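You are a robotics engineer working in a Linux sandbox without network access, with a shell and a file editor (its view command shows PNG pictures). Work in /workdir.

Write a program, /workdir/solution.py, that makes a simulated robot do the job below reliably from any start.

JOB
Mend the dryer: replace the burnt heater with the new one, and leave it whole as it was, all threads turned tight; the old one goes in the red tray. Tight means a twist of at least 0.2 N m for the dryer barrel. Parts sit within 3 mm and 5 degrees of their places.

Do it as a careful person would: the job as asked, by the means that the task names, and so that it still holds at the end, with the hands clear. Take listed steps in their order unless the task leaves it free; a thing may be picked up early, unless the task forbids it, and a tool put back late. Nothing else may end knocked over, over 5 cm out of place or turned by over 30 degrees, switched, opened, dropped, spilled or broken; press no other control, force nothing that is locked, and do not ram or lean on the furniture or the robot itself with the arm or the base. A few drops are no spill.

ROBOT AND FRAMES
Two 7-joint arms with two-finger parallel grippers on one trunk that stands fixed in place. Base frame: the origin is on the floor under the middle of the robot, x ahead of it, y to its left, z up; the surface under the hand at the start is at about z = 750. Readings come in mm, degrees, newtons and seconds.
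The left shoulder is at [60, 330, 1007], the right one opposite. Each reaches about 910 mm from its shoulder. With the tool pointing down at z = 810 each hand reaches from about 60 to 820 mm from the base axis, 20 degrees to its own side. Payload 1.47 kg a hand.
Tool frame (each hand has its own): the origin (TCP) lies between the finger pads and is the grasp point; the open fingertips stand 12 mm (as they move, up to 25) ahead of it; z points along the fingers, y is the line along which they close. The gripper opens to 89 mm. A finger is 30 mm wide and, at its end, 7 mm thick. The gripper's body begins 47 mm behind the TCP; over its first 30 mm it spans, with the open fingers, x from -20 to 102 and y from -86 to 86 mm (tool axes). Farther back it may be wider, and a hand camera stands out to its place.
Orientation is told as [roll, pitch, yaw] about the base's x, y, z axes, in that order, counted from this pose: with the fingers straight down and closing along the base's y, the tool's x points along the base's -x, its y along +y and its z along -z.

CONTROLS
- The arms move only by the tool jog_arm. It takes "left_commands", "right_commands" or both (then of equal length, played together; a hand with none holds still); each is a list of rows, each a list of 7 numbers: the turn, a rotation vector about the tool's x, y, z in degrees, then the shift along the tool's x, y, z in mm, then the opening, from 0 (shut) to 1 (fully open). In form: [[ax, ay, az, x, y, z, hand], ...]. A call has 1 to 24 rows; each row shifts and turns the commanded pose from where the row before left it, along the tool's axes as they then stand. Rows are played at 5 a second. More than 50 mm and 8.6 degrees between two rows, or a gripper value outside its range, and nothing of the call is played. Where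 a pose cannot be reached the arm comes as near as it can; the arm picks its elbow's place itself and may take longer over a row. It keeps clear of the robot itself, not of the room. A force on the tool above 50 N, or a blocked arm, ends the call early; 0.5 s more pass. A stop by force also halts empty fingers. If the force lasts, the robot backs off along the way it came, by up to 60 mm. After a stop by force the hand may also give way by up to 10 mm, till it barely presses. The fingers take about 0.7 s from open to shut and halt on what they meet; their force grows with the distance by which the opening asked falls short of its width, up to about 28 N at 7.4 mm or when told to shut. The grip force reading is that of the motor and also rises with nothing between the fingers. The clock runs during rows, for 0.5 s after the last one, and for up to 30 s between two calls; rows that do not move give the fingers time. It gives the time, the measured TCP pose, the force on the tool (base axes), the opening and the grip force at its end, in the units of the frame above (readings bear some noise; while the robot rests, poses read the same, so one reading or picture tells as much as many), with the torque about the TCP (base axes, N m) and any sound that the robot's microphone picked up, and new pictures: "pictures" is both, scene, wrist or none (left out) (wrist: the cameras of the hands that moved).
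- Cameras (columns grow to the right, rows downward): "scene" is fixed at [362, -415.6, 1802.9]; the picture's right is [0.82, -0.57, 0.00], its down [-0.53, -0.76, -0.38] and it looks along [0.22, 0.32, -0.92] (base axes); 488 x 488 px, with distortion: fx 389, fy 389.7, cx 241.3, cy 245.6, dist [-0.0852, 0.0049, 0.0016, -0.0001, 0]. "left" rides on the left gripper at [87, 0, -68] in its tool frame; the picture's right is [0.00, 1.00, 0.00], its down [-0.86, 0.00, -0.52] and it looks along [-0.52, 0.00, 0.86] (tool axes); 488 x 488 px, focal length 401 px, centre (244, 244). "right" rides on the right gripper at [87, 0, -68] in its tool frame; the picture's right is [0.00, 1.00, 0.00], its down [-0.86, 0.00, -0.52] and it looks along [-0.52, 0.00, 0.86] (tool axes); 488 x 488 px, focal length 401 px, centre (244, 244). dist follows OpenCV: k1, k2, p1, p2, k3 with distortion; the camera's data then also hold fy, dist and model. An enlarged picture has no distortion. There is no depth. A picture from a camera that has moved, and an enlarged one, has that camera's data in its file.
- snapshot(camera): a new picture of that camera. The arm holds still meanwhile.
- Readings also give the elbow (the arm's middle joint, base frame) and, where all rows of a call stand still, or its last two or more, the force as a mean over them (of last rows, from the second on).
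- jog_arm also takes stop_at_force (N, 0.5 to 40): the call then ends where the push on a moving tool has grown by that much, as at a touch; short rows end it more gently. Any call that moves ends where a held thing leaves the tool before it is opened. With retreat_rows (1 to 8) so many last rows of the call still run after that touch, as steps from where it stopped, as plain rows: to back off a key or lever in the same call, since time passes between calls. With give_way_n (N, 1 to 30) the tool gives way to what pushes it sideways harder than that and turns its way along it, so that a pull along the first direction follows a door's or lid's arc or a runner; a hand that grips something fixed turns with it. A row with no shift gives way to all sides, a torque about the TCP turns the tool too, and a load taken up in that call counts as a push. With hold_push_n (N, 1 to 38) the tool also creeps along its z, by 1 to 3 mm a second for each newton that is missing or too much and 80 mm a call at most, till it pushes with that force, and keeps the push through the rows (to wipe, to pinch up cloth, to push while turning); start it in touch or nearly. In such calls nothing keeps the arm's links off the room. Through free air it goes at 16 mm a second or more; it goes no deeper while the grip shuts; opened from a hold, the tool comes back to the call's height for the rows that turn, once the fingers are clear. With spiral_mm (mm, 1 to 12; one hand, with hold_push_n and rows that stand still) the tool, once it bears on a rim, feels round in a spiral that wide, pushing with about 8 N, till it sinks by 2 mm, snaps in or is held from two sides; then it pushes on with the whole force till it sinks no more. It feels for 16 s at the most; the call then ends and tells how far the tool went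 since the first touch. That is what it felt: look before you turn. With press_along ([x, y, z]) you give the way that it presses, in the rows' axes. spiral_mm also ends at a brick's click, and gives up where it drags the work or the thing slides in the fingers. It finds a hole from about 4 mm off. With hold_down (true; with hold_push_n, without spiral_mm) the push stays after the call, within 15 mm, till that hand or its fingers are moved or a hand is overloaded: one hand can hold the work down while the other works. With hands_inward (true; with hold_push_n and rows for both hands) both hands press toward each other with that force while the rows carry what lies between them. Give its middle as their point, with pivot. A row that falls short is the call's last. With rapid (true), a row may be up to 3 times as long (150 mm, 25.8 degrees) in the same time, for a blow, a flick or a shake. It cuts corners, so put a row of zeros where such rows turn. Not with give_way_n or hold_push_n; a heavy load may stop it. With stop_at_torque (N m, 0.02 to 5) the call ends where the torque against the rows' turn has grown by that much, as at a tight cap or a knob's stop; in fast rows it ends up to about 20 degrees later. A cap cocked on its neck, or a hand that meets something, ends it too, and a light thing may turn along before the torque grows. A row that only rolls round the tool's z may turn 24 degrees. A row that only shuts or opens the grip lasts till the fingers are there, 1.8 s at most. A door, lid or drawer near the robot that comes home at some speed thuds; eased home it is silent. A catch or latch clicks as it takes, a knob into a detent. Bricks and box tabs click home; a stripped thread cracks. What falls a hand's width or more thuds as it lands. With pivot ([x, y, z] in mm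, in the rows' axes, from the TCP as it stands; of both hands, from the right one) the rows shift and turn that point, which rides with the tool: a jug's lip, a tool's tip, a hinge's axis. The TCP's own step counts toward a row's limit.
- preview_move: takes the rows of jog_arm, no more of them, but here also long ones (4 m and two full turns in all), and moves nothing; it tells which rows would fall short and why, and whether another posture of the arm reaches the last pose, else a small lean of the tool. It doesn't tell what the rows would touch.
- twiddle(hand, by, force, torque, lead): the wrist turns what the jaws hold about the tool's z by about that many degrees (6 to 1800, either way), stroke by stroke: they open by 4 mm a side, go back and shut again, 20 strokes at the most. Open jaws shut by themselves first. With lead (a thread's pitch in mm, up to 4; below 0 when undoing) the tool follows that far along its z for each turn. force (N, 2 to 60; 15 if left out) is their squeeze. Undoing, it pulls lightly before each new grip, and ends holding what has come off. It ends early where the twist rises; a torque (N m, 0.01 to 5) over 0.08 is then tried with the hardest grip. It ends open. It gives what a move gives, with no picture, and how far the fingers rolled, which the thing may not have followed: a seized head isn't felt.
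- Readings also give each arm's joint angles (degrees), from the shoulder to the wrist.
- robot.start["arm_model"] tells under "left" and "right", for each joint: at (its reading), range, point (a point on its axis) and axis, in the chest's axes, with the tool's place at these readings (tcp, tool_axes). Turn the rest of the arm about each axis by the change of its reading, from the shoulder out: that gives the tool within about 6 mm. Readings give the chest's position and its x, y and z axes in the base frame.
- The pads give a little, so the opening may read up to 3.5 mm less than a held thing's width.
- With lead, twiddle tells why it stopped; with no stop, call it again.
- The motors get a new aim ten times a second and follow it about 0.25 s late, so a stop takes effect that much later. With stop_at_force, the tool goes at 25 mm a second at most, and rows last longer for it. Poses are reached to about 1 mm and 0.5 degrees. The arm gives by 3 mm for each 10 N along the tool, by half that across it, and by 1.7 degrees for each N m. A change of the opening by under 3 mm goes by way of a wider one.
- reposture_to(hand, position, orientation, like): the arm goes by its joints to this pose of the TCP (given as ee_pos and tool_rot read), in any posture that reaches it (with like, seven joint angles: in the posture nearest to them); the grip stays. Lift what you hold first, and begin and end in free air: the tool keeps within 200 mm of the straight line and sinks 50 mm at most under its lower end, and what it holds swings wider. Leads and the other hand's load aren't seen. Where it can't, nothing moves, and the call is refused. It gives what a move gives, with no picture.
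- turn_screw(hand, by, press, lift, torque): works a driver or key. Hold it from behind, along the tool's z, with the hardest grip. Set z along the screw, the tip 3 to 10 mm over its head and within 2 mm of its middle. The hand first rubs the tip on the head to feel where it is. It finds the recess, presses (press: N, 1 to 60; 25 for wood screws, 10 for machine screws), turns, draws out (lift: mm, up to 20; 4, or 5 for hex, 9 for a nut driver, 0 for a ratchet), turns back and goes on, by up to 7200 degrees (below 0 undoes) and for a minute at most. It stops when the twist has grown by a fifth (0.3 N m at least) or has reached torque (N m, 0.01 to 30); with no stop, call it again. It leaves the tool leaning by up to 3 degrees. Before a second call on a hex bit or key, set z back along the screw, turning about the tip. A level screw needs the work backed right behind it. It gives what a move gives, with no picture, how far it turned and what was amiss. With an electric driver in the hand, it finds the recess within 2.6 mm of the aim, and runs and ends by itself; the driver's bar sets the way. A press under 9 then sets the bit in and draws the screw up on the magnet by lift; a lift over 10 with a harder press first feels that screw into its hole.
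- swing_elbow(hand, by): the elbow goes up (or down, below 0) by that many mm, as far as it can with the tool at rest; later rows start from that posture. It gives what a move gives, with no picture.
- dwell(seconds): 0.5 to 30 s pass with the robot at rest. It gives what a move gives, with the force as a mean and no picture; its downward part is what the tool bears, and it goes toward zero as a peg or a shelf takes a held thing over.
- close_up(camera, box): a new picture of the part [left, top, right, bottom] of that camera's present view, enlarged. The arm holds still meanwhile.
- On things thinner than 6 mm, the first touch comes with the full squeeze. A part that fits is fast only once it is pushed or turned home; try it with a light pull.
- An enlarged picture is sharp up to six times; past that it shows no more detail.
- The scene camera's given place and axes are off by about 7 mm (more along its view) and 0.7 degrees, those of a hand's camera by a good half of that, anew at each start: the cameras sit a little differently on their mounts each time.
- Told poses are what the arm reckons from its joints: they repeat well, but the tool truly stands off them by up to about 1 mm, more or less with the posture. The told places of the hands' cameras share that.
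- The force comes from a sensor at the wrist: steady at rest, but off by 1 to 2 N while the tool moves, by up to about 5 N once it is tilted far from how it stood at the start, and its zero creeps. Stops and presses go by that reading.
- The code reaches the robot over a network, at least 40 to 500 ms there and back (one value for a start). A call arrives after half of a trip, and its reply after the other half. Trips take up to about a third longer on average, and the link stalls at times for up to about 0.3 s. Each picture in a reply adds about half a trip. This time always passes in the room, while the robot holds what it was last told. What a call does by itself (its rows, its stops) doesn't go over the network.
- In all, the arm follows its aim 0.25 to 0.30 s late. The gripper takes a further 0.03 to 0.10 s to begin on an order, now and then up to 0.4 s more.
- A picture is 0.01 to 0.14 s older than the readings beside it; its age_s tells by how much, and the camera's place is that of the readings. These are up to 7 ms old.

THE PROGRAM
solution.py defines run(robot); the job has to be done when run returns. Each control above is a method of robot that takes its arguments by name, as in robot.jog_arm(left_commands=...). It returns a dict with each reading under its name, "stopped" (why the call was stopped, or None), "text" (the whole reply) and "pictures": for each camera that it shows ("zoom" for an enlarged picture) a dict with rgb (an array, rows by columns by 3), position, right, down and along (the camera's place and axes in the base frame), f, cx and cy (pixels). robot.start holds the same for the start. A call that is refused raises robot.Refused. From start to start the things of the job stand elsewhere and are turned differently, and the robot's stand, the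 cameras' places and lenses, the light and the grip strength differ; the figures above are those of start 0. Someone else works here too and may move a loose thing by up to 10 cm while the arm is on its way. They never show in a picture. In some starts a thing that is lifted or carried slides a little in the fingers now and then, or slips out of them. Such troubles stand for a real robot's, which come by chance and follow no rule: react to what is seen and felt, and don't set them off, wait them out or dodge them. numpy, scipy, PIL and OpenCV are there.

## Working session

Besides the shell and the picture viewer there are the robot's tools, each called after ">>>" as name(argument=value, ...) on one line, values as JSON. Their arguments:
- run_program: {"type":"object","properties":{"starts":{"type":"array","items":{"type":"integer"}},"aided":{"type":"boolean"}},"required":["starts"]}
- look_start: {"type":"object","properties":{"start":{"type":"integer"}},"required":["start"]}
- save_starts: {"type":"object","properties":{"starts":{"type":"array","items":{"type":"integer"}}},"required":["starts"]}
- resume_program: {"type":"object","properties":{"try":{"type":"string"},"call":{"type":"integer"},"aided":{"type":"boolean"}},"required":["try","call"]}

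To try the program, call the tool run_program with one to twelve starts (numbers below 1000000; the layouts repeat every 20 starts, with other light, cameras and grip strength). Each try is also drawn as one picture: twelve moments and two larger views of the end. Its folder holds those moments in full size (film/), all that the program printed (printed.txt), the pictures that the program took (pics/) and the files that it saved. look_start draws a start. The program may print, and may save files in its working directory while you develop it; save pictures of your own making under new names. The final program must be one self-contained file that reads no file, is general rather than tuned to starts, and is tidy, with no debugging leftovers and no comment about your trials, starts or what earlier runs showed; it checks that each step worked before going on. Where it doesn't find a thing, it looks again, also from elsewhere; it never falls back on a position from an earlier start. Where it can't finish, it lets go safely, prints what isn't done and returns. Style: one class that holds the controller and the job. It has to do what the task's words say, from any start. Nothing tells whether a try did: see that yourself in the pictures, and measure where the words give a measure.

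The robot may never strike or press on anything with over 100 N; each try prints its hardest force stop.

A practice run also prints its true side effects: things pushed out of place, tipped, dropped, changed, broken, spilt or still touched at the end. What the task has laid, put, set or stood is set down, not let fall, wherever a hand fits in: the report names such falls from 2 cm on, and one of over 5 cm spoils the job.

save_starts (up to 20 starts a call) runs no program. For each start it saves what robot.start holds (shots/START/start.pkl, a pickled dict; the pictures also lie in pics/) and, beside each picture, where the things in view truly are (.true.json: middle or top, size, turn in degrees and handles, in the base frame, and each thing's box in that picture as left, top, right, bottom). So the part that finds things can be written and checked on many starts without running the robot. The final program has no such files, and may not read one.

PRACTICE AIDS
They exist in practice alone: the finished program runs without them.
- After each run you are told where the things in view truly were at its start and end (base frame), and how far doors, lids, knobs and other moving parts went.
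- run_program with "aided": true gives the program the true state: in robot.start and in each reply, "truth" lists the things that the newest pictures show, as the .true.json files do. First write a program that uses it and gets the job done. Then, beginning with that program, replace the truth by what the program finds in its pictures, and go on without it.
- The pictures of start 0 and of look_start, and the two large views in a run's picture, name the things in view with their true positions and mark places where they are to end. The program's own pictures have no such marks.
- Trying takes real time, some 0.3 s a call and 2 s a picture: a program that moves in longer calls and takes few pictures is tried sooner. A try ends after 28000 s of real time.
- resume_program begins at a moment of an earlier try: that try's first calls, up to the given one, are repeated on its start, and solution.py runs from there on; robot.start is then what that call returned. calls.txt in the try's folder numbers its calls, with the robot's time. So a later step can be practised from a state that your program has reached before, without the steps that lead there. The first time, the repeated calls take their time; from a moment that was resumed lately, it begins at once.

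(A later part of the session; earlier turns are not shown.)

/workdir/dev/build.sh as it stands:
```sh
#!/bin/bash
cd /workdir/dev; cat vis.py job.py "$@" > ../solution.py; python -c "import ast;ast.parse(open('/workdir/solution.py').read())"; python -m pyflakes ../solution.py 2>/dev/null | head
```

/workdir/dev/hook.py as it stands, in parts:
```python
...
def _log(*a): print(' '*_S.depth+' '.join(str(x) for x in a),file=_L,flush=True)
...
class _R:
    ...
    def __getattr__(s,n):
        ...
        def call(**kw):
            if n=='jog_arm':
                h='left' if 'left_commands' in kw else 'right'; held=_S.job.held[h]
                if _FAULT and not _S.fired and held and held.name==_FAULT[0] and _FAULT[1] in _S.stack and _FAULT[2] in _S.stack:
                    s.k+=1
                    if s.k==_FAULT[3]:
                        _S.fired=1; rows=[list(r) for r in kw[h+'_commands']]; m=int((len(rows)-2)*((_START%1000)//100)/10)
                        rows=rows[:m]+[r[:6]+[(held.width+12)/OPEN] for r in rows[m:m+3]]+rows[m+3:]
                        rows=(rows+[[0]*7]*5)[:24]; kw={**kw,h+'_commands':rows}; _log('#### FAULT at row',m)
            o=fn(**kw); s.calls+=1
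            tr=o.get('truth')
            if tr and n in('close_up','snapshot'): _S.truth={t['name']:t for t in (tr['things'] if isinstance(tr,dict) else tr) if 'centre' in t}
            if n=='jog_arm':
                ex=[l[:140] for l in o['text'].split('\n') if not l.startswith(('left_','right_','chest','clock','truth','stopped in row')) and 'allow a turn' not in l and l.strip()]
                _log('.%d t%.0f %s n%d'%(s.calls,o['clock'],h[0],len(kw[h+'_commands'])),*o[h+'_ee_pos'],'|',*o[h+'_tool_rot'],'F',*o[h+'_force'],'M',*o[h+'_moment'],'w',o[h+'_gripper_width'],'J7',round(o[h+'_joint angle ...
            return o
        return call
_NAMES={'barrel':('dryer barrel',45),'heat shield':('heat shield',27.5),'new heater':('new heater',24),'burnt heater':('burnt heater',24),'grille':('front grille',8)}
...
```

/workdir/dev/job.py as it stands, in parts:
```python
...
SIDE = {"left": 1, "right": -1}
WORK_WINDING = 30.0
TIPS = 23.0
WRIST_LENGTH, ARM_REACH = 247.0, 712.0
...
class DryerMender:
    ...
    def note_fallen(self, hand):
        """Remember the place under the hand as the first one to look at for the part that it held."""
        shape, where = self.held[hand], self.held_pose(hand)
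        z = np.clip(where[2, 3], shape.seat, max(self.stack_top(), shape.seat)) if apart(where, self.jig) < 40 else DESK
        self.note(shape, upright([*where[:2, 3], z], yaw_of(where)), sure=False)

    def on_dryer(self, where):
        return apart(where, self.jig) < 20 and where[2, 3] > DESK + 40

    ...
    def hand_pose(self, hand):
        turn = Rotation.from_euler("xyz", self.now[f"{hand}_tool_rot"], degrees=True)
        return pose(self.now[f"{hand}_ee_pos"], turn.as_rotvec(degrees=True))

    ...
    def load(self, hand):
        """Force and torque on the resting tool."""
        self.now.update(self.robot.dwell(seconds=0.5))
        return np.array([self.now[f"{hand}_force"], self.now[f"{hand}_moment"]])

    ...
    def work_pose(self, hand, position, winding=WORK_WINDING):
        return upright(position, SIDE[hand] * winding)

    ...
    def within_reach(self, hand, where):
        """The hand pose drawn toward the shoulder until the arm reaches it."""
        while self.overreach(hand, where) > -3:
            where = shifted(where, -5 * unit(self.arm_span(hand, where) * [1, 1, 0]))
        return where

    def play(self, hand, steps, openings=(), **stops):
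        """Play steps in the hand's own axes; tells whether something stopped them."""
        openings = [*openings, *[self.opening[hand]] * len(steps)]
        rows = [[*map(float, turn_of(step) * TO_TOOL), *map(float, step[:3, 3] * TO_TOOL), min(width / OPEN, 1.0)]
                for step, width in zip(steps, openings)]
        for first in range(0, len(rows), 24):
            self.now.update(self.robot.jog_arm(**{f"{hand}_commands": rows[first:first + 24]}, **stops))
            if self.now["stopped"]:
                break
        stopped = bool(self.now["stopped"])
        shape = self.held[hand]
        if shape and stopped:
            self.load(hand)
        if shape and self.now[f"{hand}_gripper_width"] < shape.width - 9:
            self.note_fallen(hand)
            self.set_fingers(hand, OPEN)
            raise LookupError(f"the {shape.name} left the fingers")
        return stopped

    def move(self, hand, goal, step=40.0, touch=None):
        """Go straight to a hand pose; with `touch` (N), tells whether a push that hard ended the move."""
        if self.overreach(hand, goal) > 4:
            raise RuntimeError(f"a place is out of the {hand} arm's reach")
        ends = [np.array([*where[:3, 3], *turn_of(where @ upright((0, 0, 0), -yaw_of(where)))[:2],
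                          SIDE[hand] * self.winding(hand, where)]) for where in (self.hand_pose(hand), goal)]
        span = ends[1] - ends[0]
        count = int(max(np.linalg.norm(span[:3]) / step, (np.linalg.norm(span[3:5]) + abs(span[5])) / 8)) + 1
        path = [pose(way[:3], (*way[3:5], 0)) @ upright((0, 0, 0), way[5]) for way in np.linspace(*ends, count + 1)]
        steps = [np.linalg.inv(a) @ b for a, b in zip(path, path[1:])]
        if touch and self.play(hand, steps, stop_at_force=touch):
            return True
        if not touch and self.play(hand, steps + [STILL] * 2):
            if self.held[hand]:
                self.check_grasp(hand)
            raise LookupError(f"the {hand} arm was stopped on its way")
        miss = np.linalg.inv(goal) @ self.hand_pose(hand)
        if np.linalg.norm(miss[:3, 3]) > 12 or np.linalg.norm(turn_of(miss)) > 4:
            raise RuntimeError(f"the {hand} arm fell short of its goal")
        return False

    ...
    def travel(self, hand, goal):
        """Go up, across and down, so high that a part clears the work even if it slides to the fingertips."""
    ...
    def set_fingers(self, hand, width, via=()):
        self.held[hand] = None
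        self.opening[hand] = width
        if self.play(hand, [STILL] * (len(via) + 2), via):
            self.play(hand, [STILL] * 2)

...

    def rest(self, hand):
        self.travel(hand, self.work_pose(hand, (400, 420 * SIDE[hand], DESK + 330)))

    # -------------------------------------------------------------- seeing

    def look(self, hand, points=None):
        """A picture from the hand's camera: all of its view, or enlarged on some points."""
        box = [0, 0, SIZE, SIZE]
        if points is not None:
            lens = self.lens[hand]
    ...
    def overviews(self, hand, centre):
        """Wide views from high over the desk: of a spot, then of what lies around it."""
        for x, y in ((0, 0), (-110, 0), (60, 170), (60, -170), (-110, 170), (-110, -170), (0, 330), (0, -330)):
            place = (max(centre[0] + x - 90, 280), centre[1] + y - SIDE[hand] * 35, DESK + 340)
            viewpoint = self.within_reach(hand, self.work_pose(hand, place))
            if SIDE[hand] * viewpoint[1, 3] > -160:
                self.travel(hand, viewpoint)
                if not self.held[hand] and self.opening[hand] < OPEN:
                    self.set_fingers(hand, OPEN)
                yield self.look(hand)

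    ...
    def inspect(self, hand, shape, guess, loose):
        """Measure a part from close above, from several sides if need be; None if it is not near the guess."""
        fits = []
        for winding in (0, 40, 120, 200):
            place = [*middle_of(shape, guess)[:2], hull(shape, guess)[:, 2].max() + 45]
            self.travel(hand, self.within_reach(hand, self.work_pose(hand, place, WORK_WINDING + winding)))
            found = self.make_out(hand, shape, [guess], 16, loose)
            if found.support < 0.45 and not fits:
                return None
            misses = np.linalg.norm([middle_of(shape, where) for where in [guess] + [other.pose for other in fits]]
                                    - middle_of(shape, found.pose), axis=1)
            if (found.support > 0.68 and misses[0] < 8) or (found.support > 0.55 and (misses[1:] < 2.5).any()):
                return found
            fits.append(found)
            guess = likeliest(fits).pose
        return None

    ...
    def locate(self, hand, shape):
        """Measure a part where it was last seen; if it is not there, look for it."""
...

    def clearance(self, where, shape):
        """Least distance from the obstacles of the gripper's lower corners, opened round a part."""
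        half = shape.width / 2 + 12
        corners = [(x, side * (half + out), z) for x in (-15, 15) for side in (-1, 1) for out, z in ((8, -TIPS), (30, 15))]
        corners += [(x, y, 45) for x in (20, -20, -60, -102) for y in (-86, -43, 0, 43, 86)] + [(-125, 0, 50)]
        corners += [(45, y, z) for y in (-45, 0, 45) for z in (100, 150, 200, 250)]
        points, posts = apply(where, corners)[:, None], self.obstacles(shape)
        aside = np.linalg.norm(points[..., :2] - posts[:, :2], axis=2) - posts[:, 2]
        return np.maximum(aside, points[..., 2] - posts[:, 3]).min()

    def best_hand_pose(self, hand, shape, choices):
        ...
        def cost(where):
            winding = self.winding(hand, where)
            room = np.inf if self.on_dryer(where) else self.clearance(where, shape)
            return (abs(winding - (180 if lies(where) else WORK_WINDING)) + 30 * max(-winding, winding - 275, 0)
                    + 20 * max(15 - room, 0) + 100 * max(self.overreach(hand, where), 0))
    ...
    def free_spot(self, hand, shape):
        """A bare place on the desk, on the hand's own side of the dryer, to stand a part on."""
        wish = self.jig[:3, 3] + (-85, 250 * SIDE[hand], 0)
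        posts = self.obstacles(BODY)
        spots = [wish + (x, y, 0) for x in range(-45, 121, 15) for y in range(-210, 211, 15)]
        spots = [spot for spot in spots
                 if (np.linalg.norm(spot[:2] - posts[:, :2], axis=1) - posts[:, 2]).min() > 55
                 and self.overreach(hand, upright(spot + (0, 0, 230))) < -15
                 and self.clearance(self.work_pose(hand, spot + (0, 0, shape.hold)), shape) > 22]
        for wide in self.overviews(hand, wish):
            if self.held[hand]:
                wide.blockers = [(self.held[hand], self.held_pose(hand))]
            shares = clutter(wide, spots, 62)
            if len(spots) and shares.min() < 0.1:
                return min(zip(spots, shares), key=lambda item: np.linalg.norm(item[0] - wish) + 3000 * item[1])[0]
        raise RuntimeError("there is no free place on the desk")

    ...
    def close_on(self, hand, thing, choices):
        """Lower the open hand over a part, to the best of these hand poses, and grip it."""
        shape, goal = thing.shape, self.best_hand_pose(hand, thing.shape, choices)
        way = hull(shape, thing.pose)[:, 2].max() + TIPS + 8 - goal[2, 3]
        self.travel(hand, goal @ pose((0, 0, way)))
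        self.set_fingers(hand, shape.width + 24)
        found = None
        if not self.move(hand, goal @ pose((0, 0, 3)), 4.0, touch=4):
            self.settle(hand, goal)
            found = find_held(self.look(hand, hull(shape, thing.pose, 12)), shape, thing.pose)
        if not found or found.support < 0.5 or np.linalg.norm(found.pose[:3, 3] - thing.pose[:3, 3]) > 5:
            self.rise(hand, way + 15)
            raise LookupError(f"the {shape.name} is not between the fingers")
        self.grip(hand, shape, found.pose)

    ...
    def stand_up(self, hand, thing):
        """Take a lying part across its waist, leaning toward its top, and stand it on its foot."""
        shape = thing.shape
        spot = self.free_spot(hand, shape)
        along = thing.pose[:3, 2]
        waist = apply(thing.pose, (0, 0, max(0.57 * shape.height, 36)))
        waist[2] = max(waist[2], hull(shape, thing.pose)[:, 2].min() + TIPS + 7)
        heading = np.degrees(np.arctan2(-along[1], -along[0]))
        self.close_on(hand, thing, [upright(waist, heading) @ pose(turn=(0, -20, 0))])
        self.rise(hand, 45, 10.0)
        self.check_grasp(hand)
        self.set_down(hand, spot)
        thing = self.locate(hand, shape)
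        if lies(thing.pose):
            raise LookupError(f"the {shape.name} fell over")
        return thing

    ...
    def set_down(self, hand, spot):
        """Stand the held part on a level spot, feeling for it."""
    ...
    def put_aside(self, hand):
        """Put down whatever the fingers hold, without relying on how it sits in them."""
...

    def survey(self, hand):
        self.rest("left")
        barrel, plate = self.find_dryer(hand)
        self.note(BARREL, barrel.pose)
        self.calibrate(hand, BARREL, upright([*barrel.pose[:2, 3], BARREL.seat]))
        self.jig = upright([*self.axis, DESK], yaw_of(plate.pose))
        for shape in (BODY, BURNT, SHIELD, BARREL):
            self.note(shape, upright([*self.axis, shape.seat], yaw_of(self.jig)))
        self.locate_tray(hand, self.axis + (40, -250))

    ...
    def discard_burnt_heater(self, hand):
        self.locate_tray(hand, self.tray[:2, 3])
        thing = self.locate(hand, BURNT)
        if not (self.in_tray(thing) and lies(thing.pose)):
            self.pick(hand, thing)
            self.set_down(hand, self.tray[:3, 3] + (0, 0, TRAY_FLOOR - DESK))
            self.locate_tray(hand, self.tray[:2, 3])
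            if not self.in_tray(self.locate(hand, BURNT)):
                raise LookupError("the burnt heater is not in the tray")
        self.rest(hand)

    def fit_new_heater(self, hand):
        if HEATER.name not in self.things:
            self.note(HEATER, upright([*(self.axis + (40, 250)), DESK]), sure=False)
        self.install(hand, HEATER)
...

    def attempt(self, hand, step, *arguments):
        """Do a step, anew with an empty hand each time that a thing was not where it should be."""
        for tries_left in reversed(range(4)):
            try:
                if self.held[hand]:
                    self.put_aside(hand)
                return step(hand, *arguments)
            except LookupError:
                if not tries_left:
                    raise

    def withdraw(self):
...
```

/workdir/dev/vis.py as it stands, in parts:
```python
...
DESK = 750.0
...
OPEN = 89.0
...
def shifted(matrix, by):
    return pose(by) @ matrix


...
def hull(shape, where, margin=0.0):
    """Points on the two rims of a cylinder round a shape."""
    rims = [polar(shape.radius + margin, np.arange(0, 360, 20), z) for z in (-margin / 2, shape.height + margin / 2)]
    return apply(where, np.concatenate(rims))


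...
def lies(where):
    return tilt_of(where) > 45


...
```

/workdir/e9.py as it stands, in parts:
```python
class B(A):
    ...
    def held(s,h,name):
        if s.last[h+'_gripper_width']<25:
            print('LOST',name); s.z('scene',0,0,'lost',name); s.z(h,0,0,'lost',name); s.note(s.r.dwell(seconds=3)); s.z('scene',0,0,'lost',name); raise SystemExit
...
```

```bash
cd /workdir/dev; head -12 ../runs/018_start901801/log.txt | cut -c1-260; python - <<'E'
import pickle,glob,numpy as np
for d in sorted(glob.glob('/workdir/shots/*/start.pkl')):
    S=pickle.load(open(d,'rb'))
    l,r=S['left_joint angles'],S['right_joint angles']
    if l[6]>0 or r[6]>0 or abs(l[0]-57)>20 or abs(r[0]-57)>20: print(d,l,r,S['left_elbow'],S['right_elbow'],S['left_ee_pos'],S['right_ee_pos'])
S=pickle.load(open('/workdir/shots/0/start.pkl','rb')); print(S['arm_model']['right']['range'],S['arm_model']['left']['range'])
P=np.array([pickle.load(open(d,'rb'))['right_ee_pos'] for d in glob.glob('/workdir/shots/*/start.pkl')]); print(P.min(0),P.max(0))
E
ls ../runs/018_start901801; head -30 ../runs/018_start901801/calls.txt | cut -c1-200
```

```text
/workdir/runs/018_start901801 fault ('barrel', 'take_off', 'carry_over', 2)
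> survey right call 0
 .1 t4 l n16 400.4 420.4 1079.7 | 0.0 0.2 29.7 F 0.4 0.5 -0.3 M -0.08 0.06 0.01 w 88.8 J7 -152  
 > find_dryer right call 1
  .2 t6 r n15 434.5 -89.4 1081.9 | -0.3 -0.1 -20.1 F 0.5 -0.1 -0.3 M 0.0 0.07 0.02 w 88.8 J7 176  ['right hand out of reach, approached as far as the arm can: row 9 (row 9: joint 7 at its end (1 is at the shoulder); short by 10.0 mm and 1.0']
 ! find_dryer RuntimeError('the right arm fell short of its goal')
! survey RuntimeError('the right arm fell short of its goal')
> withdraw call 2
 .3 t8 l n3 399.7 419.4 1079.8 | 0.1 -0.3 30.1 F -0.1 -0.1 0.3 M 0.0 -0.02 0.0 w 88.8 J7 -151  
 .4 t11 r n14 401.5 -419.7 1080.3 | 0.0 -0.5 -29.6 F 0.1 -0.1 0.0 M 0.02 0.03 0.01 w 88.8 J7 129  
cpu 0.017525434999999978
/workdir/shots/1001/start.pkl [16.9, 3.1, 13.1, 94.8, -0.7, 82.2, -149.9] [66.6, -32.8, -25.3, 108.9, -13.7, 101.1, -137.7] [121.1, 299.0, 1296.9] [33.0, -447.9, 1278.9] [489.5, 86.9, 1080.4] [339.9, -194.3, 1171.7]
/workdir/shots/12012/start.pkl [-60.5, -47.5, 30.5, 113.1, 23.4, 108.6, 149.7] [25.3, 7.8, 13.7, 80.8, -1.8, 91.7, -141.2] [-7.8, 155.0, 1238.1] [135.9, -279.8, 1290.0] [331.9, 323.1, 1168.4] [462.2, -21.4, 1130.9]
/workdir/shots/13013/start.pkl [41.3, -20.0, -6.8, 106.8, -2.3, 93.1, -145.3] [78.4, -34.3, -44.6, 119.8, -23.4, 86.4, -139.2] [26.1, 368.1, 1300.1] [69.1, -468.9, 1269.9] [367.3, 135.0, 1149.3] [408.9, -217.0, 1072.7]
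/workdir/shots/15015/start.pkl [65.4, -26.8, -25.1, 111.8, -11.0, 92.7, -137.8] [78.6, -34.9, -43.1, 115.2, -23.1, 91.6, -139.6] [42.8, 421.1, 1289.8] [68.0, -470.9, 1269.2] [360.2, 153.5, 1135.5] [405.1, -223.9, 1103.3]
/workdir/shots/16/start.pkl [36.9, -15.3, -11.8, 114.8, -3.1, 80.3, -154.0] [58.5, -26.0, -21.0, 119.6, -9.0, 84.9, -139.7] [44.1, 355.1, 1302.9] [32.0, -412.0, 1292.1] [429.3, 171.9, 1074.4] [363.2, -146.8, 1091.4]
/workdir/shots/17017/start.pkl [62.3, -12.5, -31.9, 111.7, -6.7, 79.1, -147.7] [78.2, -34.4, -43.9, 118.3, -23.1, 88.1, -139.5] [74.9, 360.0, 1302.9] [68.2, -469.1, 1270.1] [441.1, 140.1, 1066.6] [407.6, -218.6, 1083.3]
/workdir/shots/18018/start.pkl [38.9, -15.4, -2.5, 106.2, -0.6, 89.1, -143.6] [80.9, -30.5, -46.2, 116.9, -21.6, 85.5, -139.3] [39.8, 349.2, 1302.8] [78.9, -452.0, 1278.1] [378.4, 99.7, 1129.1] [418.5, -197.7, 1076.7]
/workdir/shots/2/start.pkl [38.9, -15.9, -2.6, 109.5, -0.7, 86.4, -143.5] [95.8, -37.1, -55.8, 109.3, -30.0, 93.2, -135.7] [38.2, 350.0, 1303.1] [118.9, -477.9, 1259.0] [378.6, 100.3, 1111.6] [441.9, -216.3, 1097.9]
/workdir/shots/4/start.pkl [50.7, -16.3, -13.1, 99.7, -3.7, 96.2, -142.2] [88.3, -46.5, -51.1, 118.6, -34.5, 94.1, -134.8] [47.9, 363.1, 1303.1] [95.0, -521.0, 1233.0] [374.0, 116.6, 1169.6] [417.6, -259.4, 1073.9]
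/workdir/shots/5005/start.pkl [62.2, -30.5, -23.9, 119.6, -11.8, 88.5, -138.5] [83.1, -25.5, -48.6, 115.8, -19.0, 82.2, -139.7] [29.0, 435.1, 1284.0] [88.1, -428.8, 1286.2] [353.9, 167.1, 1105.4] [428.4, -174.2, 1065.3]
/workdir/shots/7/start.pkl [44.8, -14.3, -6.5, 112.0, -1.6, 82.3, -141.3] [77.4, -36.2, -44.0, 121.7, -24.5, 86.4, -139.1] [49.2, 349.9, 1303.9] [64.0, -477.1, 1266.1] [382.0, 84.8, 1087.3] [404.5, -224.3, 1068.1]
/workdir/shots/901801/start.pkl [42.2, -15.4, 4.7, 100.8, 1.3, 94.6, -133.2] [-56.9, -33.5, 41.5, 121.4, 21.5, 85.3, 157.7] [37.1, 344.9, 1303.0] [18.9, -203.0, 1272.9] [317.2, 44.1, 1160.8] [421.0, -337.8, 1070.4]
[[-175.0, 175.0], [-116.0, 118.0], [-175.0, 175.0], [-3.0, 181.0], [-175.0, 175.0], [-95.0, 178.0], [-175.0, 175.0]] [[-175.0, 175.0], [-116.0, 118.0], [-175.0, 175.0], [-3.0, 181.0], [-175.0, 175.0], [-95.0, 178.0], [-175.0, 175.0]]
[ 320.9 -337.8 1065.3] [ 462.2  -21.4 1171.7]
calls.txt
film
film.png
fits.pkl
log.txt
pics
printed.txt
solution.py
views.pkl
1 3.8 s jog_arm
2 6.3 s jog_arm
3 7.5 s jog_arm
4 10.9 s jog_arm
```

```bash
cd /workdir/dev; cp job.py job_v2.py; cp vis.py vis_v2.py; python - <<'E'
s=open('job.py').read()
def rep(a,b,n=1):
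    global s
    assert s.count(a)==n,(a,s.count(a))
    s=s.replace(a,b)
rep('''WORK_WINDING = 30.0
''','''WORK_WINDING, SIDEWAYS_WINDING = 30.0, 100.0
POSTURE = [37, -34, -38, 121, -20, 87, -145]
HIGH = DESK + 335
''')
rep('''        stopped = bool(self.now["stopped"])
        shape = self.held[hand]
        if shape and stopped:
            self.load(hand)
        if shape and self.now[f"{hand}_gripper_width"] < shape.width - 9:
            self.note_fallen(hand)
            self.set_fingers(hand, OPEN)
            raise LookupError(f"the {shape.name} left the fingers")
        return stopped
''','''        stopped = bool(self.now["stopped"])
        if self.held[hand] and stopped:
            self.load(hand)
        self.check_hold(hand)
        return stopped

    def check_hold(self, hand):
        shape = self.held[hand]
        if shape and self.now[f"{hand}_gripper_width"] < shape.width - 9:
            self.note_fallen(hand)
            self.set_fingers(hand, OPEN)
            raise LookupError(f"the {shape.name} left the fingers")
''')
rep('''            raise RuntimeError(f"the {hand} arm fell short of its goal")''','''            raise LookupError(f"the {hand} arm fell short of its goal")''')
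rep('''    def rest(self, hand):
        self.travel(hand, self.work_pose(hand, (400, 420 * SIDE[hand], DESK + 330)))
''','''    def rest(self, hand):
        """Bring the hand up, then out to its own side with the arm in its usual posture."""
        start = self.hand_pose(hand)
        if start[2, 3] < HIGH - 35:
            self.travel(hand, self.within_reach(hand, shifted(start, (0, 0, HIGH - start[2, 3]))))
        self.now.update(self.robot.reposture_to(hand=hand, position=[400, 420 * SIDE[hand], HIGH],
                                                orientation=[0, 0, WORK_WINDING * SIDE[hand]], like=POSTURE))
        self.check_hold(hand)
''')
rep('''centre[1] + y - SIDE[hand] * 35, DESK + 340)''','''centre[1] + y - SIDE[hand] * 35, HIGH)''')
rep('''            self.travel(hand, self.within_reach(hand, self.work_pose(hand, place, WORK_WINDING + winding)))
''','''            viewpoint = self.within_reach(hand, self.work_pose(hand, place, WORK_WINDING + winding))
            while self.clearance(viewpoint, shape, OPEN) < 12:
                viewpoint = self.within_reach(hand, shifted(viewpoint, (0, 0, 10)))
            self.travel(hand, viewpoint)
''')
rep('''    def clearance(self, where, shape):
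        """Least distance from the obstacles of the gripper's lower corners, opened round a part."""
        half = shape.width / 2 + 12
        corners = [(x, side * (half + out), z) for x in (-15, 15) for side in (-1, 1) for out, z in ((8, -TIPS), (30, 15))]
''','''    def clearance(self, where, shape, opening):
        """Least distance of the open gripper, and of the way its fingers close, from all but one part."""
        finger = [(y, -TIPS) for y in np.linspace(shape.width / 2, opening / 2 + 8, 4)] + [(opening / 2 + 30, 15)]
        corners = [(x, side * y, z) for x in (-15, 0, 15) for side in (-1, 1) for y, z in finger]
''')
rep('''self.clearance(where, shape)
            return (abs(winding - (180 if lies(where) else WORK_WINDING))''','''self.clearance(where, shape, shape.width + 24)
            return (abs(winding - (SIDEWAYS_WINDING if lies(where) else WORK_WINDING))''')
rep('''spot + (0, 0, shape.hold)), shape) > 22]''','''spot + (0, 0, shape.hold)), shape, shape.width + 24) > 22]''')
rep('''        way = hull(shape, thing.pose)[:, 2].max() + TIPS + 8 - goal[2, 3]
''','''        if not self.on_dryer(goal) and self.clearance(goal, shape, shape.width + 24) < -4:
            raise RuntimeError(f"there is no room for the fingers round the {shape.name}")
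        way = hull(shape, thing.pose)[:, 2].max() + TIPS + 8 - goal[2, 3]
''')
rep('''        self.set_down(hand, spot)
        thing = self.locate(hand, shape)
        if lies''','''        self.rest(hand)
        self.set_down(hand, spot)
        self.rest(hand)
        thing = self.locate(hand, shape)
        if lies''')
rep('''        self.rest("left")
        barrel''','''        barrel''')
rep('''    def survey(self, hand):
''','''    def survey(self, hand):
        for either in SIDE:
            self.rest(either)
''')
rep('''        for tries_left in reversed(range(4)):
            try:
                if self.held[hand]:
                    self.put_aside(hand)
                return step(hand, *arguments)
            except LookupError:
                if not tries_left:
                    raise
''','''        for failures in range(5):
            try:
                if failures:
                    self.clear(hand)
                return step(hand, *arguments)
            except LookupError:
                if failures == 4:
                    raise
''')
rep('''                if self.held[hand]:
                    self.put_aside(hand)
                self.rest(hand)
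            except (LookupError, Run''','''                self.clear(hand)
            except (LookupError, Run''')
rep('''    def attempt(self''','''    def clear(self, hand):
        if self.held[hand]:
            self.put_aside(hand)
        self.rest(hand)

    def attempt(self''')
open('job.py','w').write(s)
h=open('hook.py').read()
h=h.replace("""            return o
        return call""","""            if n=='reposture_to':
                h=kw['hand']; _log('.%d t%.0f %s swing'%(s.calls,o['clock'],h[0]),*o[h+'_ee_pos'],'|',*o[h+'_tool_rot'],'J',*o[h+'_joint angles'],'STOP '+o['stopped'][:90] if o['stopped'] else '')
            return o
        return call""")
open('hook.py','w').write(h)
E
./build.sh hook.py
```

```text
(no output)
```

>>> run_program(starts=[12012,901801,906509,907510,61,62,63,64,65,66,67,68], aided=true)

```text
start 12012: the program ran to its end; ended at 562 s after 316 calls; force stops 0; side effects: none; picture: runs/020_start12012/film.png
truly, at the start (base frame, mm): new heater middle [535.0, 474.0, 774.0], turned -149.0 degrees; front grille middle [430.0, 115.0, 874.0], turned -90.0 degrees; dryer barrel middle [430.0, 115.0, 849.0], turned -90.0 degrees; dryer nozzle middle [430.0, 115.0, 903.0], turned -90.0 degrees; red tray top [503.0, -144.0, 754.0], turned -82.0 degrees; spare dryer body middle [430.0, 56.0, 793.0], turned -90.0 degrees; dryer jig middle [430.0, 70.0, 775.0], turned -90.0 degrees; spray bottle middle [665.0, 64.0, 853.0], turned -165.0 degrees; red tray middle [503.0, -144.0, 765.0], turned -82.0 degrees; heater board middle [476.0, 307.0, 754.0], turned -68.0 degrees
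truly, at the end (base frame, mm): new heater middle [431.0, 115.0, 838.0], turned -94.0 degrees; front grille middle [431.0, 115.0, 874.0], turned -93.0 degrees; dryer barrel middle [431.0, 115.0, 849.0], turned -165.0 degrees; dryer nozzle middle [431.0, 115.0, 903.0], turned -165.0 degrees; burnt heater middle [502.0, -145.0, 778.0], turned 121.0 degrees; red tray top [503.0, -144.0, 754.0], turned -82.0 degrees; heater board middle [476.0, 307.0, 754.0], turned -68.0 degrees; coaster middle [380.0, -570.0, 753.0], turned -78.0 degrees; mug middle [610.0, -395.0, 792.0], turned -125.0 degrees; teaspoon middle [505.0, -600.0, 757.0], turned 98.0 degrees; teaspoon middle [550.0, -595.0, 757.0], turned 94.0 degrees; mug middle [650.0, -535.0, 792.0], turned -140.0 degrees; remote power button middle [391.0, -683.0, 769.0], slid to -0.0 (shut 0.0, open 2.0); remote mute button middle [416.0, -688.0, 769.0], slid to -0.0 (shut 0.0, open 2.0); remote number one button middle [388.0, -699.0, 769.0], slid to -0.0 (shut 0.0, open 2.0); remote number two button middle [400.0, -702.0, 769.0], slid to -0.0 (shut 0.0, open 2.0)
truly, parts that move: kettle switch turns from 0 (shut) to 14 (open) degrees: 0 at the start, 0 to 0 on the way, 0 at the end; middle desk drawer slides from 0 (shut) to 350 (open) mm: 0 at the start, 0 to 0 on the way, 0 at the end; left desk drawer slides from 0 (shut) to 350 (open) mm: 0 at the start, 0 to 0 on the way, 0 at the end; kettle lid turns from 0 (shut) to 80 (open) degrees: -0 at the start, -0 to -0 on the way, -0 at the end; remote power button slides from 0 (shut) to 2 (open) mm: -0 at the start, -0 to -0 on the way, -0 at the end; remote mute button slides from 0 (shut) to 2 (open) mm: -0 at the start, -0 to -0 on the way, -0 at the end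; remote number one button slides from 0 (shut) to 2 (open) mm: -0 at the start, -0 to -0 on the way, -0 at the end; remote number two button slides from 0 (shut) to 2 (open) mm: -0 at the start, -0 to -0 on the way, -0 at the end

start 901801: the program ran to its end; ended at 277 s after 114 calls; force stops 0; side effects: none; picture: runs/020_start901801/film.png
truly, at the start (base frame, mm): new heater middle [571.0, 146.0, 782.0], turned 157.0 degrees; front grille middle [480.0, -85.0, 874.0], turned -90.0 degrees; dryer barrel middle [480.0, -85.0, 849.0], turned -90.0 degrees; dryer nozzle middle [480.0, -85.0, 903.0], turned -90.0 degrees; red tray top [548.0, -334.0, 754.0], turned -81.0 degrees; red tray middle [548.0, -334.0, 765.0], turned -81.0 degrees; spare dryer body middle [480.0, -144.0, 793.0], turned -90.0 degrees; dryer jig middle [480.0, -130.0, 775.0], turned -90.0 degrees; spray trigger middle [736.0, -130.0, 917.0], turned to -0.0 degrees (shut 0.0, open 20.0); spray bottle middle [715.0, -136.0, 853.0], turned -165.0 degrees; mug middle [660.0, -595.0, 792.0], turned -125.0 degrees
truly, at the end (base frame, mm): new heater middle [571.0, 146.0, 782.0], turned 157.0 degrees; heat shield middle [479.0, -85.0, 844.0], turned -90.0 degrees; front grille middle [479.0, -85.0, 874.0], turned -90.0 degrees; dryer barrel middle [554.0, -212.0, 784.0], turned 126.0 degrees; dryer nozzle middle [588.0, -170.0, 777.0], turned 126.0 degrees; burnt heater middle [479.0, -85.0, 838.0], turned -90.0 degrees; red tray top [549.0, -334.0, 754.0], turned -81.0 degrees; red tray middle [549.0, -334.0, 765.0], turned -81.0 degrees; mug middle [660.0, -595.0, 792.0], turned -125.0 degrees; spare dryer body middle [480.0, -144.0, 793.0], turned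 -90.0 degrees; dryer jig middle [480.0, -130.0, 775.0], turned -90.0 degrees
truly, parts that move: spray trigger turns from 0 (shut) to 20 (open) degrees: -0 at the start, -0 to -0 on the way, -0 at the end; kettle switch turns from 0 (shut) to 14 (open) degrees: 0 at the start, 0 to 0 on the way, 0 at the end; middle desk drawer slides from 0 (shut) to 350 (open) mm: 0 at the start, 0 to 0 on the way, 0 at the end
Stopped because there is no room for the fingers round the barrel. Not done: take off the barrel; take off the heat shield; put the burnt heater in the red tray; fit the new heater; refit the heat shield and its grille; screw the barrel on tight.

start 906509: the program ran to its end; ended at 659 s after 356 calls; force stops 0; side effects: none; picture: runs/020_start906509/film.png
truly, at the start (base frame, mm): new heater middle [522.0, 155.0, 774.0], turned 50.0 degrees; front grille middle [580.0, 15.0, 874.0], turned -90.0 degrees; dryer barrel middle [580.0, 15.0, 849.0], turned -90.0 degrees; dryer nozzle middle [580.0, 15.0, 903.0], turned -90.0 degrees; red tray top [654.0, -242.0, 754.0], turned -75.0 degrees; heater board middle [566.0, 273.0, 754.0], turned -91.0 degrees; spare dryer body middle [580.0, -44.0, 793.0], turned -90.0 degrees; dryer jig middle [580.0, -30.0, 775.0], turned -90.0 degrees
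truly, at the end (base frame, mm): new heater middle [581.0, 16.0, 838.0], turned 90.0 degrees; front grille middle [581.0, 16.0, 874.0], turned -91.0 degrees; dryer barrel middle [581.0, 16.0, 849.0], turned -89.0 degrees; dryer nozzle middle [581.0, 16.0, 903.0], turned -89.0 degrees; burnt heater middle [654.0, -242.0, 778.0], turned -104.0 degrees; red tray top [654.0, -242.0, 754.0], turned -75.0 degrees; heater board middle [566.0, 273.0, 754.0], turned -91.0 degrees; coaster middle [530.0, -670.0, 753.0], turned -78.0 degrees
truly, parts that move: spray trigger turns from 0 (shut) to 20 (open) degrees: -0 at the start, -0 to -0 on the way, -0 at the end; kettle switch turns from 0 (shut) to 14 (open) degrees: 0 at the start, 0 to 0 on the way, 0 at the end; middle desk drawer slides from 0 (shut) to 350 (open) mm: 0 at the start, 0 to 0 on the way, 0 at the end; left desk drawer slides from 0 (shut) to 350 (open) mm: 0 at the start, 0 to 0 on the way, 0 at the end

start 907510: the program ran to its end; ended at 998 s after 492 calls; force stops 0; side effects: none; picture: runs/020_start907510/film.png
truly, at the start (base frame, mm): new heater middle [498.0, 132.0, 780.0], turned 111.0 degrees; front grille middle [480.0, -35.0, 874.0], turned -90.0 degrees; dryer barrel middle [480.0, -35.0, 849.0], turned -90.0 degrees; dryer nozzle middle [480.0, -35.0, 903.0], turned -90.0 degrees; red tray top [557.0, -307.0, 754.0], turned -94.0 degrees; spare dryer body middle [480.0, -94.0, 793.0], turned -90.0 degrees; heater board middle [545.0, 190.0, 754.0], turned -101.0 degrees; dryer jig middle [480.0, -80.0, 775.0], turned -90.0 degrees; spray trigger middle [736.0, -80.0, 917.0], turned to -0.0 degrees (shut 0.0, open 20.0)
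truly, at the end (base frame, mm): new heater middle [481.0, -34.0, 838.0], turned -31.0 degrees; front grille middle [481.0, -34.0, 874.0], turned -91.0 degrees; dryer barrel middle [481.0, -34.0, 849.0], turned -90.0 degrees; dryer nozzle middle [481.0, -34.0, 903.0], turned -90.0 degrees; burnt heater middle [558.0, -307.0, 778.0], turned 109.0 degrees; red tray top [557.0, -307.0, 754.0], turned -94.0 degrees; red tray middle [557.0, -307.0, 765.0], turned -94.0 degrees; mug middle [660.0, -545.0, 792.0], turned -125.0 degrees; heater board middle [545.0, 190.0, 754.0], turned -101.0 degrees; coaster middle [430.0, -720.0, 753.0], turned -78.0 degrees
truly, parts that move: spray trigger turns from 0 (shut) to 20 (open) degrees: -0 at the start, -0 to -0 on the way, -0 at the end; kettle switch turns from 0 (shut) to 14 (open) degrees: 0 at the start, 0 to 0 on the way, 0 at the end; middle desk drawer slides from 0 (shut) to 350 (open) mm: 0 at the start, 0 to 0 on the way, 0 at the end; left desk drawer slides from 0 (shut) to 350 (open) mm: 0 at the start, 0 to 0 on the way, 0 at the end; kettle lid turns from 0 (shut) to 80 (open) degrees: -0 at the start, -0 to -0 on the way, -0 at the end

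start 61: the program ran to its end; ended at 558 s after 324 calls; force stops 0; side effects: none; picture: runs/020_start61/film.png
truly, at the start (base frame, mm): new heater middle [571.0, 146.0, 782.0], turned 157.0 degrees; front grille middle [480.0, -85.0, 874.0], turned -90.0 degrees; dryer barrel middle [480.0, -85.0, 849.0], turned -90.0 degrees; dryer nozzle middle [480.0, -85.0, 903.0], turned -90.0 degrees; burnt heater middle [480.0, -85.0, 838.0], turned -90.0 degrees; red tray top [548.0, -334.0, 754.0], turned -81.0 degrees; spare dryer body middle [480.0, -144.0, 793.0], turned -90.0 degrees; dryer jig middle [480.0, -130.0, 775.0], turned -90.0 degrees; red tray middle [548.0, -334.0, 765.0], turned -81.0 degrees; heater board middle [518.0, 120.0, 754.0], turned -104.0 degrees
truly, at the end (base frame, mm): new heater middle [480.0, -85.0, 838.0], turned 150.0 degrees; front grille middle [480.0, -85.0, 874.0], turned -90.0 degrees; dryer barrel middle [481.0, -85.0, 849.0], turned -90.0 degrees; dryer nozzle middle [481.0, -85.0, 903.0], turned -90.0 degrees; burnt heater middle [548.0, -334.0, 778.0], turned 179.0 degrees; red tray top [548.0, -334.0, 754.0], turned -81.0 degrees; red tray middle [548.0, -334.0, 765.0], turned -81.0 degrees; mug middle [660.0, -595.0, 792.0], turned -125.0 degrees; spare dryer body middle [480.0, -144.0, 793.0], turned -91.0 degrees; dryer jig middle [480.0, -130.0, 775.0], turned -90.0 degrees
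truly, parts that move: spray trigger turns from 0 (shut) to 20 (open) degrees: -0 at the start, -0 to -0 on the way, -0 at the end; kettle switch turns from 0 (shut) to 14 (open) degrees: 0 at the start, 0 to 0 on the way, 0 at the end; middle desk drawer slides from 0 (shut) to 350 (open) mm: 0 at the start, 0 to 0 on the way, 0 at the end; kettle lid turns from 0 (shut) to 80 (open) degrees: -0 at the start, -0 to -0 on the way, -0 at the end; left desk drawer slides from 0 (shut) to 350 (open) mm: 0 at the start, 0 to 0 on the way, 0 at the end

start 62: the program ran to its end; ended at 631 s after 297 calls; force stops 0; side effects: hd heater on the floor; picture: runs/020_start62/film.png
truly, at the start (base frame, mm): new heater middle [418.0, 86.0, 774.0], turned 86.0 degrees; front grille middle [480.0, -35.0, 874.0], turned -90.0 degrees; dryer barrel middle [480.0, -35.0, 849.0], turned -90.0 degrees; dryer nozzle middle [480.0, -35.0, 903.0], turned -90.0 degrees; burnt heater middle [480.0, -35.0, 838.0], turned -90.0 degrees; red tray top [551.0, -298.0, 754.0], turned -86.0 degrees; spare dryer body middle [480.0, -94.0, 793.0], turned -90.0 degrees; heater board middle [530.0, 191.0, 754.0], turned -73.0 degrees; dryer jig middle [480.0, -80.0, 775.0], turned -90.0 degrees
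truly, at the end (base frame, mm): new heater middle [313.0, -386.0, 21.0], turned -161.0 degrees; heat shield middle [381.0, -435.0, 777.0], turned -94.0 degrees; front grille middle [380.0, -435.0, 807.0], turned -94.0 degrees; dryer barrel middle [396.0, -285.0, 795.0], turned -88.0 degrees; dryer nozzle middle [396.0, -285.0, 849.0], turned -88.0 degrees; burnt heater middle [552.0, -298.0, 778.0], turned -109.0 degrees; red tray top [551.0, -298.0, 754.0], turned -86.0 degrees; red tray middle [551.0, -298.0, 765.0], turned -86.0 degrees; mug middle [660.0, -545.0, 792.0], turned -125.0 degrees; heater board middle [530.0, 191.0, 754.0], turned -73.0 degrees; coaster middle [430.0, -720.0, 753.0], turned -78.0 degrees
truly, parts that move: spray trigger turns from 0 (shut) to 20 (open) degrees: -0 at the start, -0 to -0 on the way, -0 at the end; kettle switch turns from 0 (shut) to 14 (open) degrees: 0 at the start, 0 to 0 on the way, 0 at the end; middle desk drawer slides from 0 (shut) to 350 (open) mm: 0 at the start, 0 to 0 on the way, 0 at the end; left desk drawer slides from 0 (shut) to 350 (open) mm: 0 at the start, 0 to 0 on the way, 0 at the end
Stopped because the new heater is nowhere to be seen. Not done: fit the new heater; refit the heat shield and its grille; screw the barrel on tight.

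start 63: the program ran to its end; ended at 532 s after 320 calls; force stops 0; side effects: none; picture: runs/020_start63/film.png
truly, at the start (base frame, mm): new heater middle [686.0, 120.0, 774.0], turned 115.0 degrees; front grille middle [580.0, -35.0, 874.0], turned -90.0 degrees; dryer barrel middle [580.0, -35.0, 849.0], turned -90.0 degrees; dryer nozzle middle [580.0, -35.0, 903.0], turned -90.0 degrees; red tray top [652.0, -310.0, 754.0], turned -91.0 degrees; spare dryer body middle [580.0, -94.0, 793.0], turned -90.0 degrees; dryer jig middle [580.0, -80.0, 775.0], turned -90.0 degrees; red tray middle [652.0, -310.0, 765.0], turned -91.0 degrees
truly, at the end (base frame, mm): new heater middle [581.0, -35.0, 838.0], turned 150.0 degrees; front grille middle [582.0, -35.0, 874.0], turned -90.0 degrees; dryer barrel middle [581.0, -36.0, 849.0], turned -91.0 degrees; dryer nozzle middle [581.0, -35.0, 903.0], turned -91.0 degrees; burnt heater middle [652.0, -311.0, 778.0], turned -114.0 degrees; red tray top [652.0, -310.0, 754.0], turned -91.0 degrees; red tray middle [652.0, -310.0, 765.0], turned -91.0 degrees
truly, parts that move: spray trigger turns from 0 (shut) to 20 (open) degrees: -0 at the start, -0 to -0 on the way, -0 at the end; kettle switch turns from 0 (shut) to 14 (open) degrees: 0 at the start, 0 to 0 on the way, 0 at the end; middle desk drawer slides from 0 (shut) to 350 (open) mm: 0 at the start, 0 to 0 on the way, 0 at the end; top pedestal drawer slides from 0 (shut) to 350 (open) mm: 0 at the start, 0 to 0 on the way, 0 at the end; kettle lid turns from 0 (shut) to 80 (open) degrees: -0 at the start, -0 to -0 on the way, -0 at the end; left desk drawer slides from 0 (shut) to 350 (open) mm: 0 at the start, 0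 to 0 on the way, 0 at the end

start 64: the program ran to its end; ended at 499 s after 308 calls; force stops 0; side effects: none; picture: runs/020_start64/film.png
truly, at the start (base frame, mm): new heater middle [479.0, 238.0, 782.0], turned 174.0 degrees; front grille middle [430.0, -35.0, 874.0], turned -90.0 degrees; dryer barrel middle [430.0, -35.0, 849.0], turned -90.0 degrees; dryer nozzle middle [430.0, -35.0, 903.0], turned -90.0 degrees; red tray top [501.0, -286.0, 754.0], turned -87.0 degrees; spare dryer body middle [430.0, -94.0, 793.0], turned -90.0 degrees; dryer jig middle [430.0, -80.0, 775.0], turned -90.0 degrees; heater board middle [518.0, 241.0, 754.0], turned -84.0 degrees; red tray middle [501.0, -286.0, 765.0], turned -87.0 degrees
truly, at the end (base frame, mm): new heater middle [431.0, -34.0, 838.0], turned 149.0 degrees; front grille middle [432.0, -34.0, 874.0], turned -92.0 degrees; dryer barrel middle [431.0, -34.0, 849.0], turned -91.0 degrees; dryer nozzle middle [431.0, -34.0, 903.0], turned -91.0 degrees; burnt heater middle [502.0, -286.0, 778.0], turned 114.0 degrees; red tray top [501.0, -286.0, 754.0], turned -87.0 degrees; red tray middle [501.0, -286.0, 765.0], turned -87.0 degrees; mug middle [610.0, -545.0, 792.0], turned -125.0 degrees; heater board middle [518.0, 241.0, 754.0], turned -84.0 degrees; hair dryer switch middle [801.0, 615.0, 1128.0], slid to -0.0 (shut 0.0, open 12.0); coaster middle [380.0, -720.0, 753.0], turned -78.0 degrees
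truly, parts that move: hair dryer switch slides from 0 (shut) to 12 (open) mm: -0 at the start, -0 to -0 on the way, -0 at the end; kettle switch turns from 0 (shut) to 14 (open) degrees: 0 at the start, 0 to 0 on the way, 0 at the end; kettle lid turns from 0 (shut) to 80 (open) degrees: -0 at the start, -0 to -0 on the way, -0 at the end; spray trigger turns from 0 (shut) to 20 (open) degrees: -0 at the start, -0 to -0 on the way, -0 at the end; middle desk drawer slides from 0 (shut) to 350 (open) mm: 0 at the start, 0 to 0 on the way, 0 at the end; top pedestal drawer slides from 0 (shut) to 350 (open) mm: 0 at the start, 0 to 0 on the way, 0 at the end; left desk drawer slides from 0 (shut) to 350 (open) mm: 0 at the start, 0 to 0 on the way, 0 at the end

start 65: the program ran to its end; ended at 616 s after 344 calls; force stops 0; side effects: none; picture: runs/020_start65/film.png
truly, at the start (base frame, mm): new heater middle [573.0, 175.0, 774.0], turned 142.0 degrees; front grille middle [630.0, 15.0, 874.0], turned -90.0 degrees; dryer barrel middle [630.0, 15.0, 849.0], turned -90.0 degrees; dryer nozzle middle [630.0, 15.0, 903.0], turned -90.0 degrees; red tray top [716.0, -241.0, 754.0], turned -96.0 degrees; spare dryer body middle [630.0, -44.0, 793.0], turned -90.0 degrees; dryer jig middle [630.0, -30.0, 775.0], turned -90.0 degrees; red tray middle [716.0, -241.0, 765.0], turned -96.0 degrees
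truly, at the end (base frame, mm): new heater middle [631.0, 14.0, 838.0], turned 148.0 degrees; front grille middle [631.0, 14.0, 874.0], turned -92.0 degrees; dryer barrel middle [631.0, 14.0, 849.0], turned -91.0 degrees; dryer nozzle middle [631.0, 14.0, 903.0], turned -91.0 degrees; burnt heater middle [717.0, -242.0, 778.0], turned -60.0 degrees; red tray top [716.0, -241.0, 754.0], turned -96.0 degrees
truly, parts that move: spray trigger turns from 0 (shut) to 20 (open) degrees: -0 at the start, -0 to -0 on the way, -0 at the end; kettle switch turns from 0 (shut) to 14 (open) degrees: 0 at the start, 0 to 0 on the way, 0 at the end; middle desk drawer slides from 0 (shut) to 350 (open) mm: 0 at the start, 0 to 0 on the way, 0 at the end; top pedestal drawer slides from 0 (shut) to 350 (open) mm: 0 at the start, 0 to 0 on the way, 0 at the end; left desk drawer slides from 0 (shut) to 350 (open) mm: 0 at the start, 0 to 0 on the way, 0 at the end

start 66: the program ran to its end; ended at 631 s after 331 calls; force stops 0; side effects: none; picture: runs/020_start66/film.png
truly, at the start (base frame, mm): new heater middle [587.0, 245.0, 782.0], turned -76.0 degrees; front grille middle [480.0, 65.0, 874.0], turned -90.0 degrees; dryer barrel middle [480.0, 65.0, 849.0], turned -90.0 degrees; dryer nozzle middle [480.0, 65.0, 903.0], turned -90.0 degrees; red tray top [549.0, -198.0, 754.0], turned -97.0 degrees; heater board middle [545.0, 262.0, 754.0], turned -85.0 degrees; spare dryer body middle [480.0, 6.0, 793.0], turned -90.0 degrees; dryer jig middle [480.0, 20.0, 775.0], turned -90.0 degrees
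truly, at the end (base frame, mm): new heater middle [481.0, 66.0, 838.0], turned -92.0 degrees; front grille middle [481.0, 66.0, 874.0], turned -92.0 degrees; dryer barrel middle [481.0, 65.0, 849.0], turned -91.0 degrees; dryer nozzle middle [481.0, 65.0, 903.0], turned -91.0 degrees; burnt heater middle [549.0, -198.0, 778.0], turned 104.0 degrees; red tray top [549.0, -198.0, 754.0], turned -97.0 degrees; coaster middle [430.0, -620.0, 753.0], turned -78.0 degrees; heater board middle [545.0, 262.0, 754.0], turned -85.0 degrees; mug middle [660.0, -445.0, 792.0], turned -125.0 degrees; teaspoon middle [555.0, -650.0, 757.0], turned 98.0 degrees; red tray middle [549.0, -198.0, 765.0], turned -97.0 degrees; teaspoon middle [600.0, -645.0, 757.0], turned 94.0 degrees; remote power button middle [441.0, -733.0, 769.0], slid to -0.0 (shut 0.0, open 2.0)
truly, parts that move: spray trigger turns from 0 (shut) to 20 (open) degrees: -0 at the start, -0 to -0 on the way, -0 at the end; kettle switch turns from 0 (shut) to 14 (open) degrees: 0 at the start, 0 to 0 on the way, 0 at the end; middle desk drawer slides from 0 (shut) to 350 (open) mm: 0 at the start, 0 to 0 on the way, 0 at the end; kettle lid turns from 0 (shut) to 80 (open) degrees: -0 at the start, -0 to -0 on the way, -0 at the end; left desk drawer slides from 0 (shut) to 350 (open) mm: 0 at the start, 0 to 0 on the way, 0 at the end; remote power button slides from 0 (shut) to 2 (open) mm: -0 at the start, -0 to -0 on the way, -0 at the end

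start 67: the program ran to its end; ended at 562 s after 356 calls; force stops 0; side effects: none; picture: runs/020_start67/film.png
truly, at the start (base frame, mm): new heater middle [493.0, 106.0, 774.0], turned -173.0 degrees; front grille middle [530.0, -35.0, 874.0], turned -90.0 degrees; dryer barrel middle [530.0, -35.0, 849.0], turned -90.0 degrees; dryer nozzle middle [530.0, -35.0, 903.0], turned -90.0 degrees; burnt heater middle [530.0, -35.0, 838.0], turned -90.0 degrees; red tray top [586.0, -286.0, 754.0], turned -88.0 degrees; spare dryer body middle [530.0, -94.0, 793.0], turned -90.0 degrees; dryer jig middle [530.0, -80.0, 775.0], turned -90.0 degrees; red tray middle [586.0, -286.0, 765.0], turned -88.0 degrees
truly, at the end (base frame, mm): new heater middle [531.0, -35.0, 838.0], turned 149.0 degrees; front grille middle [532.0, -36.0, 874.0], turned -91.0 degrees; dryer barrel middle [531.0, -36.0, 849.0], turned -91.0 degrees; dryer nozzle middle [531.0, -36.0, 903.0], turned -91.0 degrees; burnt heater middle [588.0, -317.0, 778.0], turned 114.0 degrees; red tray top [586.0, -286.0, 754.0], turned -88.0 degrees; red tray middle [586.0, -286.0, 765.0], turned -88.0 degrees; heater board middle [603.0, 243.0, 754.0], turned -68.0 degrees
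truly, parts that move: spray trigger turns from 0 (shut) to 20 (open) degrees: -0 at the start, -0 to -0 on the way, -0 at the end; kettle switch turns from 0 (shut) to 14 (open) degrees: 0 at the start, 0 to 0 on the way, 0 at the end; middle desk drawer slides from 0 (shut) to 350 (open) mm: 0 at the start, 0 to 0 on the way, 0 at the end; left desk drawer slides from 0 (shut) to 350 (open) mm: 0 at the start, 0 to 0 on the way, 0 at the end

start 68: the program ran to its end; ended at 523 s after 312 calls; force stops 0; side effects: none; picture: runs/020_start68/film.png
truly, at the start (base frame, mm): new heater middle [479.0, 74.0, 778.0], turned 87.0 degrees; front grille middle [480.0, -85.0, 874.0], turned -90.0 degrees; dryer barrel middle [480.0, -85.0, 849.0], turned -90.0 degrees; dryer nozzle middle [480.0, -85.0, 903.0], turned -90.0 degrees; burnt heater middle [480.0, -85.0, 838.0], turned -90.0 degrees; red tray top [545.0, -345.0, 754.0], turned -96.0 degrees; red tray middle [545.0, -345.0, 765.0], turned -96.0 degrees; spray trigger middle [736.0, -130.0, 917.0], turned to -0.0 degrees (shut 0.0, open 20.0); spare dryer body middle [480.0, -144.0, 793.0], turned -90.0 degrees; mug middle [660.0, -595.0, 792.0], turned -125.0 degrees; dryer jig middle [480.0, -130.0, 775.0], turned -90.0 degrees; spray bottle middle [715.0, -136.0, 853.0], turned -165.0 degrees; middle desk drawer middle [520.0, -302.0, 628.0], slid to 0.0 (shut 0.0, open 350.0)
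truly, at the end (base frame, mm): new heater middle [481.0, -85.0, 838.0], turned 149.0 degrees; front grille middle [482.0, -85.0, 874.0], turned -91.0 degrees; dryer barrel middle [481.0, -85.0, 849.0], turned -91.0 degrees; dryer nozzle middle [481.0, -85.0, 903.0], turned -91.0 degrees; burnt heater middle [544.0, -345.0, 778.0], turned 104.0 degrees; red tray top [545.0, -345.0, 754.0], turned -96.0 degrees; red tray middle [545.0, -345.0, 765.0], turned -96.0 degrees; mug middle [660.0, -595.0, 792.0], turned -125.0 degrees; spare dryer body middle [480.0, -143.0, 793.0], turned -91.0 degrees; dryer jig middle [480.0, -130.0, 775.0], turned -90.0 degrees
truly, parts that move: spray trigger turns from 0 (shut) to 20 (open) degrees: -0 at the start, -0 to -0 on the way, -0 at the end; middle desk drawer slides from 0 (shut) to 350 (open) mm: 0 at the start, 0 to 0 on the way, 0 at the end; kettle switch turns from 0 (shut) to 14 (open) degrees: 0 at the start, 0 to 0 on the way, 0 at the end; top pedestal drawer slides from 0 (shut) to 350 (open) mm: 0 at the start, 0 to 0 on the way, 0 at the end; left desk drawer slides from 0 (shut) to 350 (open) mm: 0 at the start, 0 to 0 on the way, 0 at the end
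```

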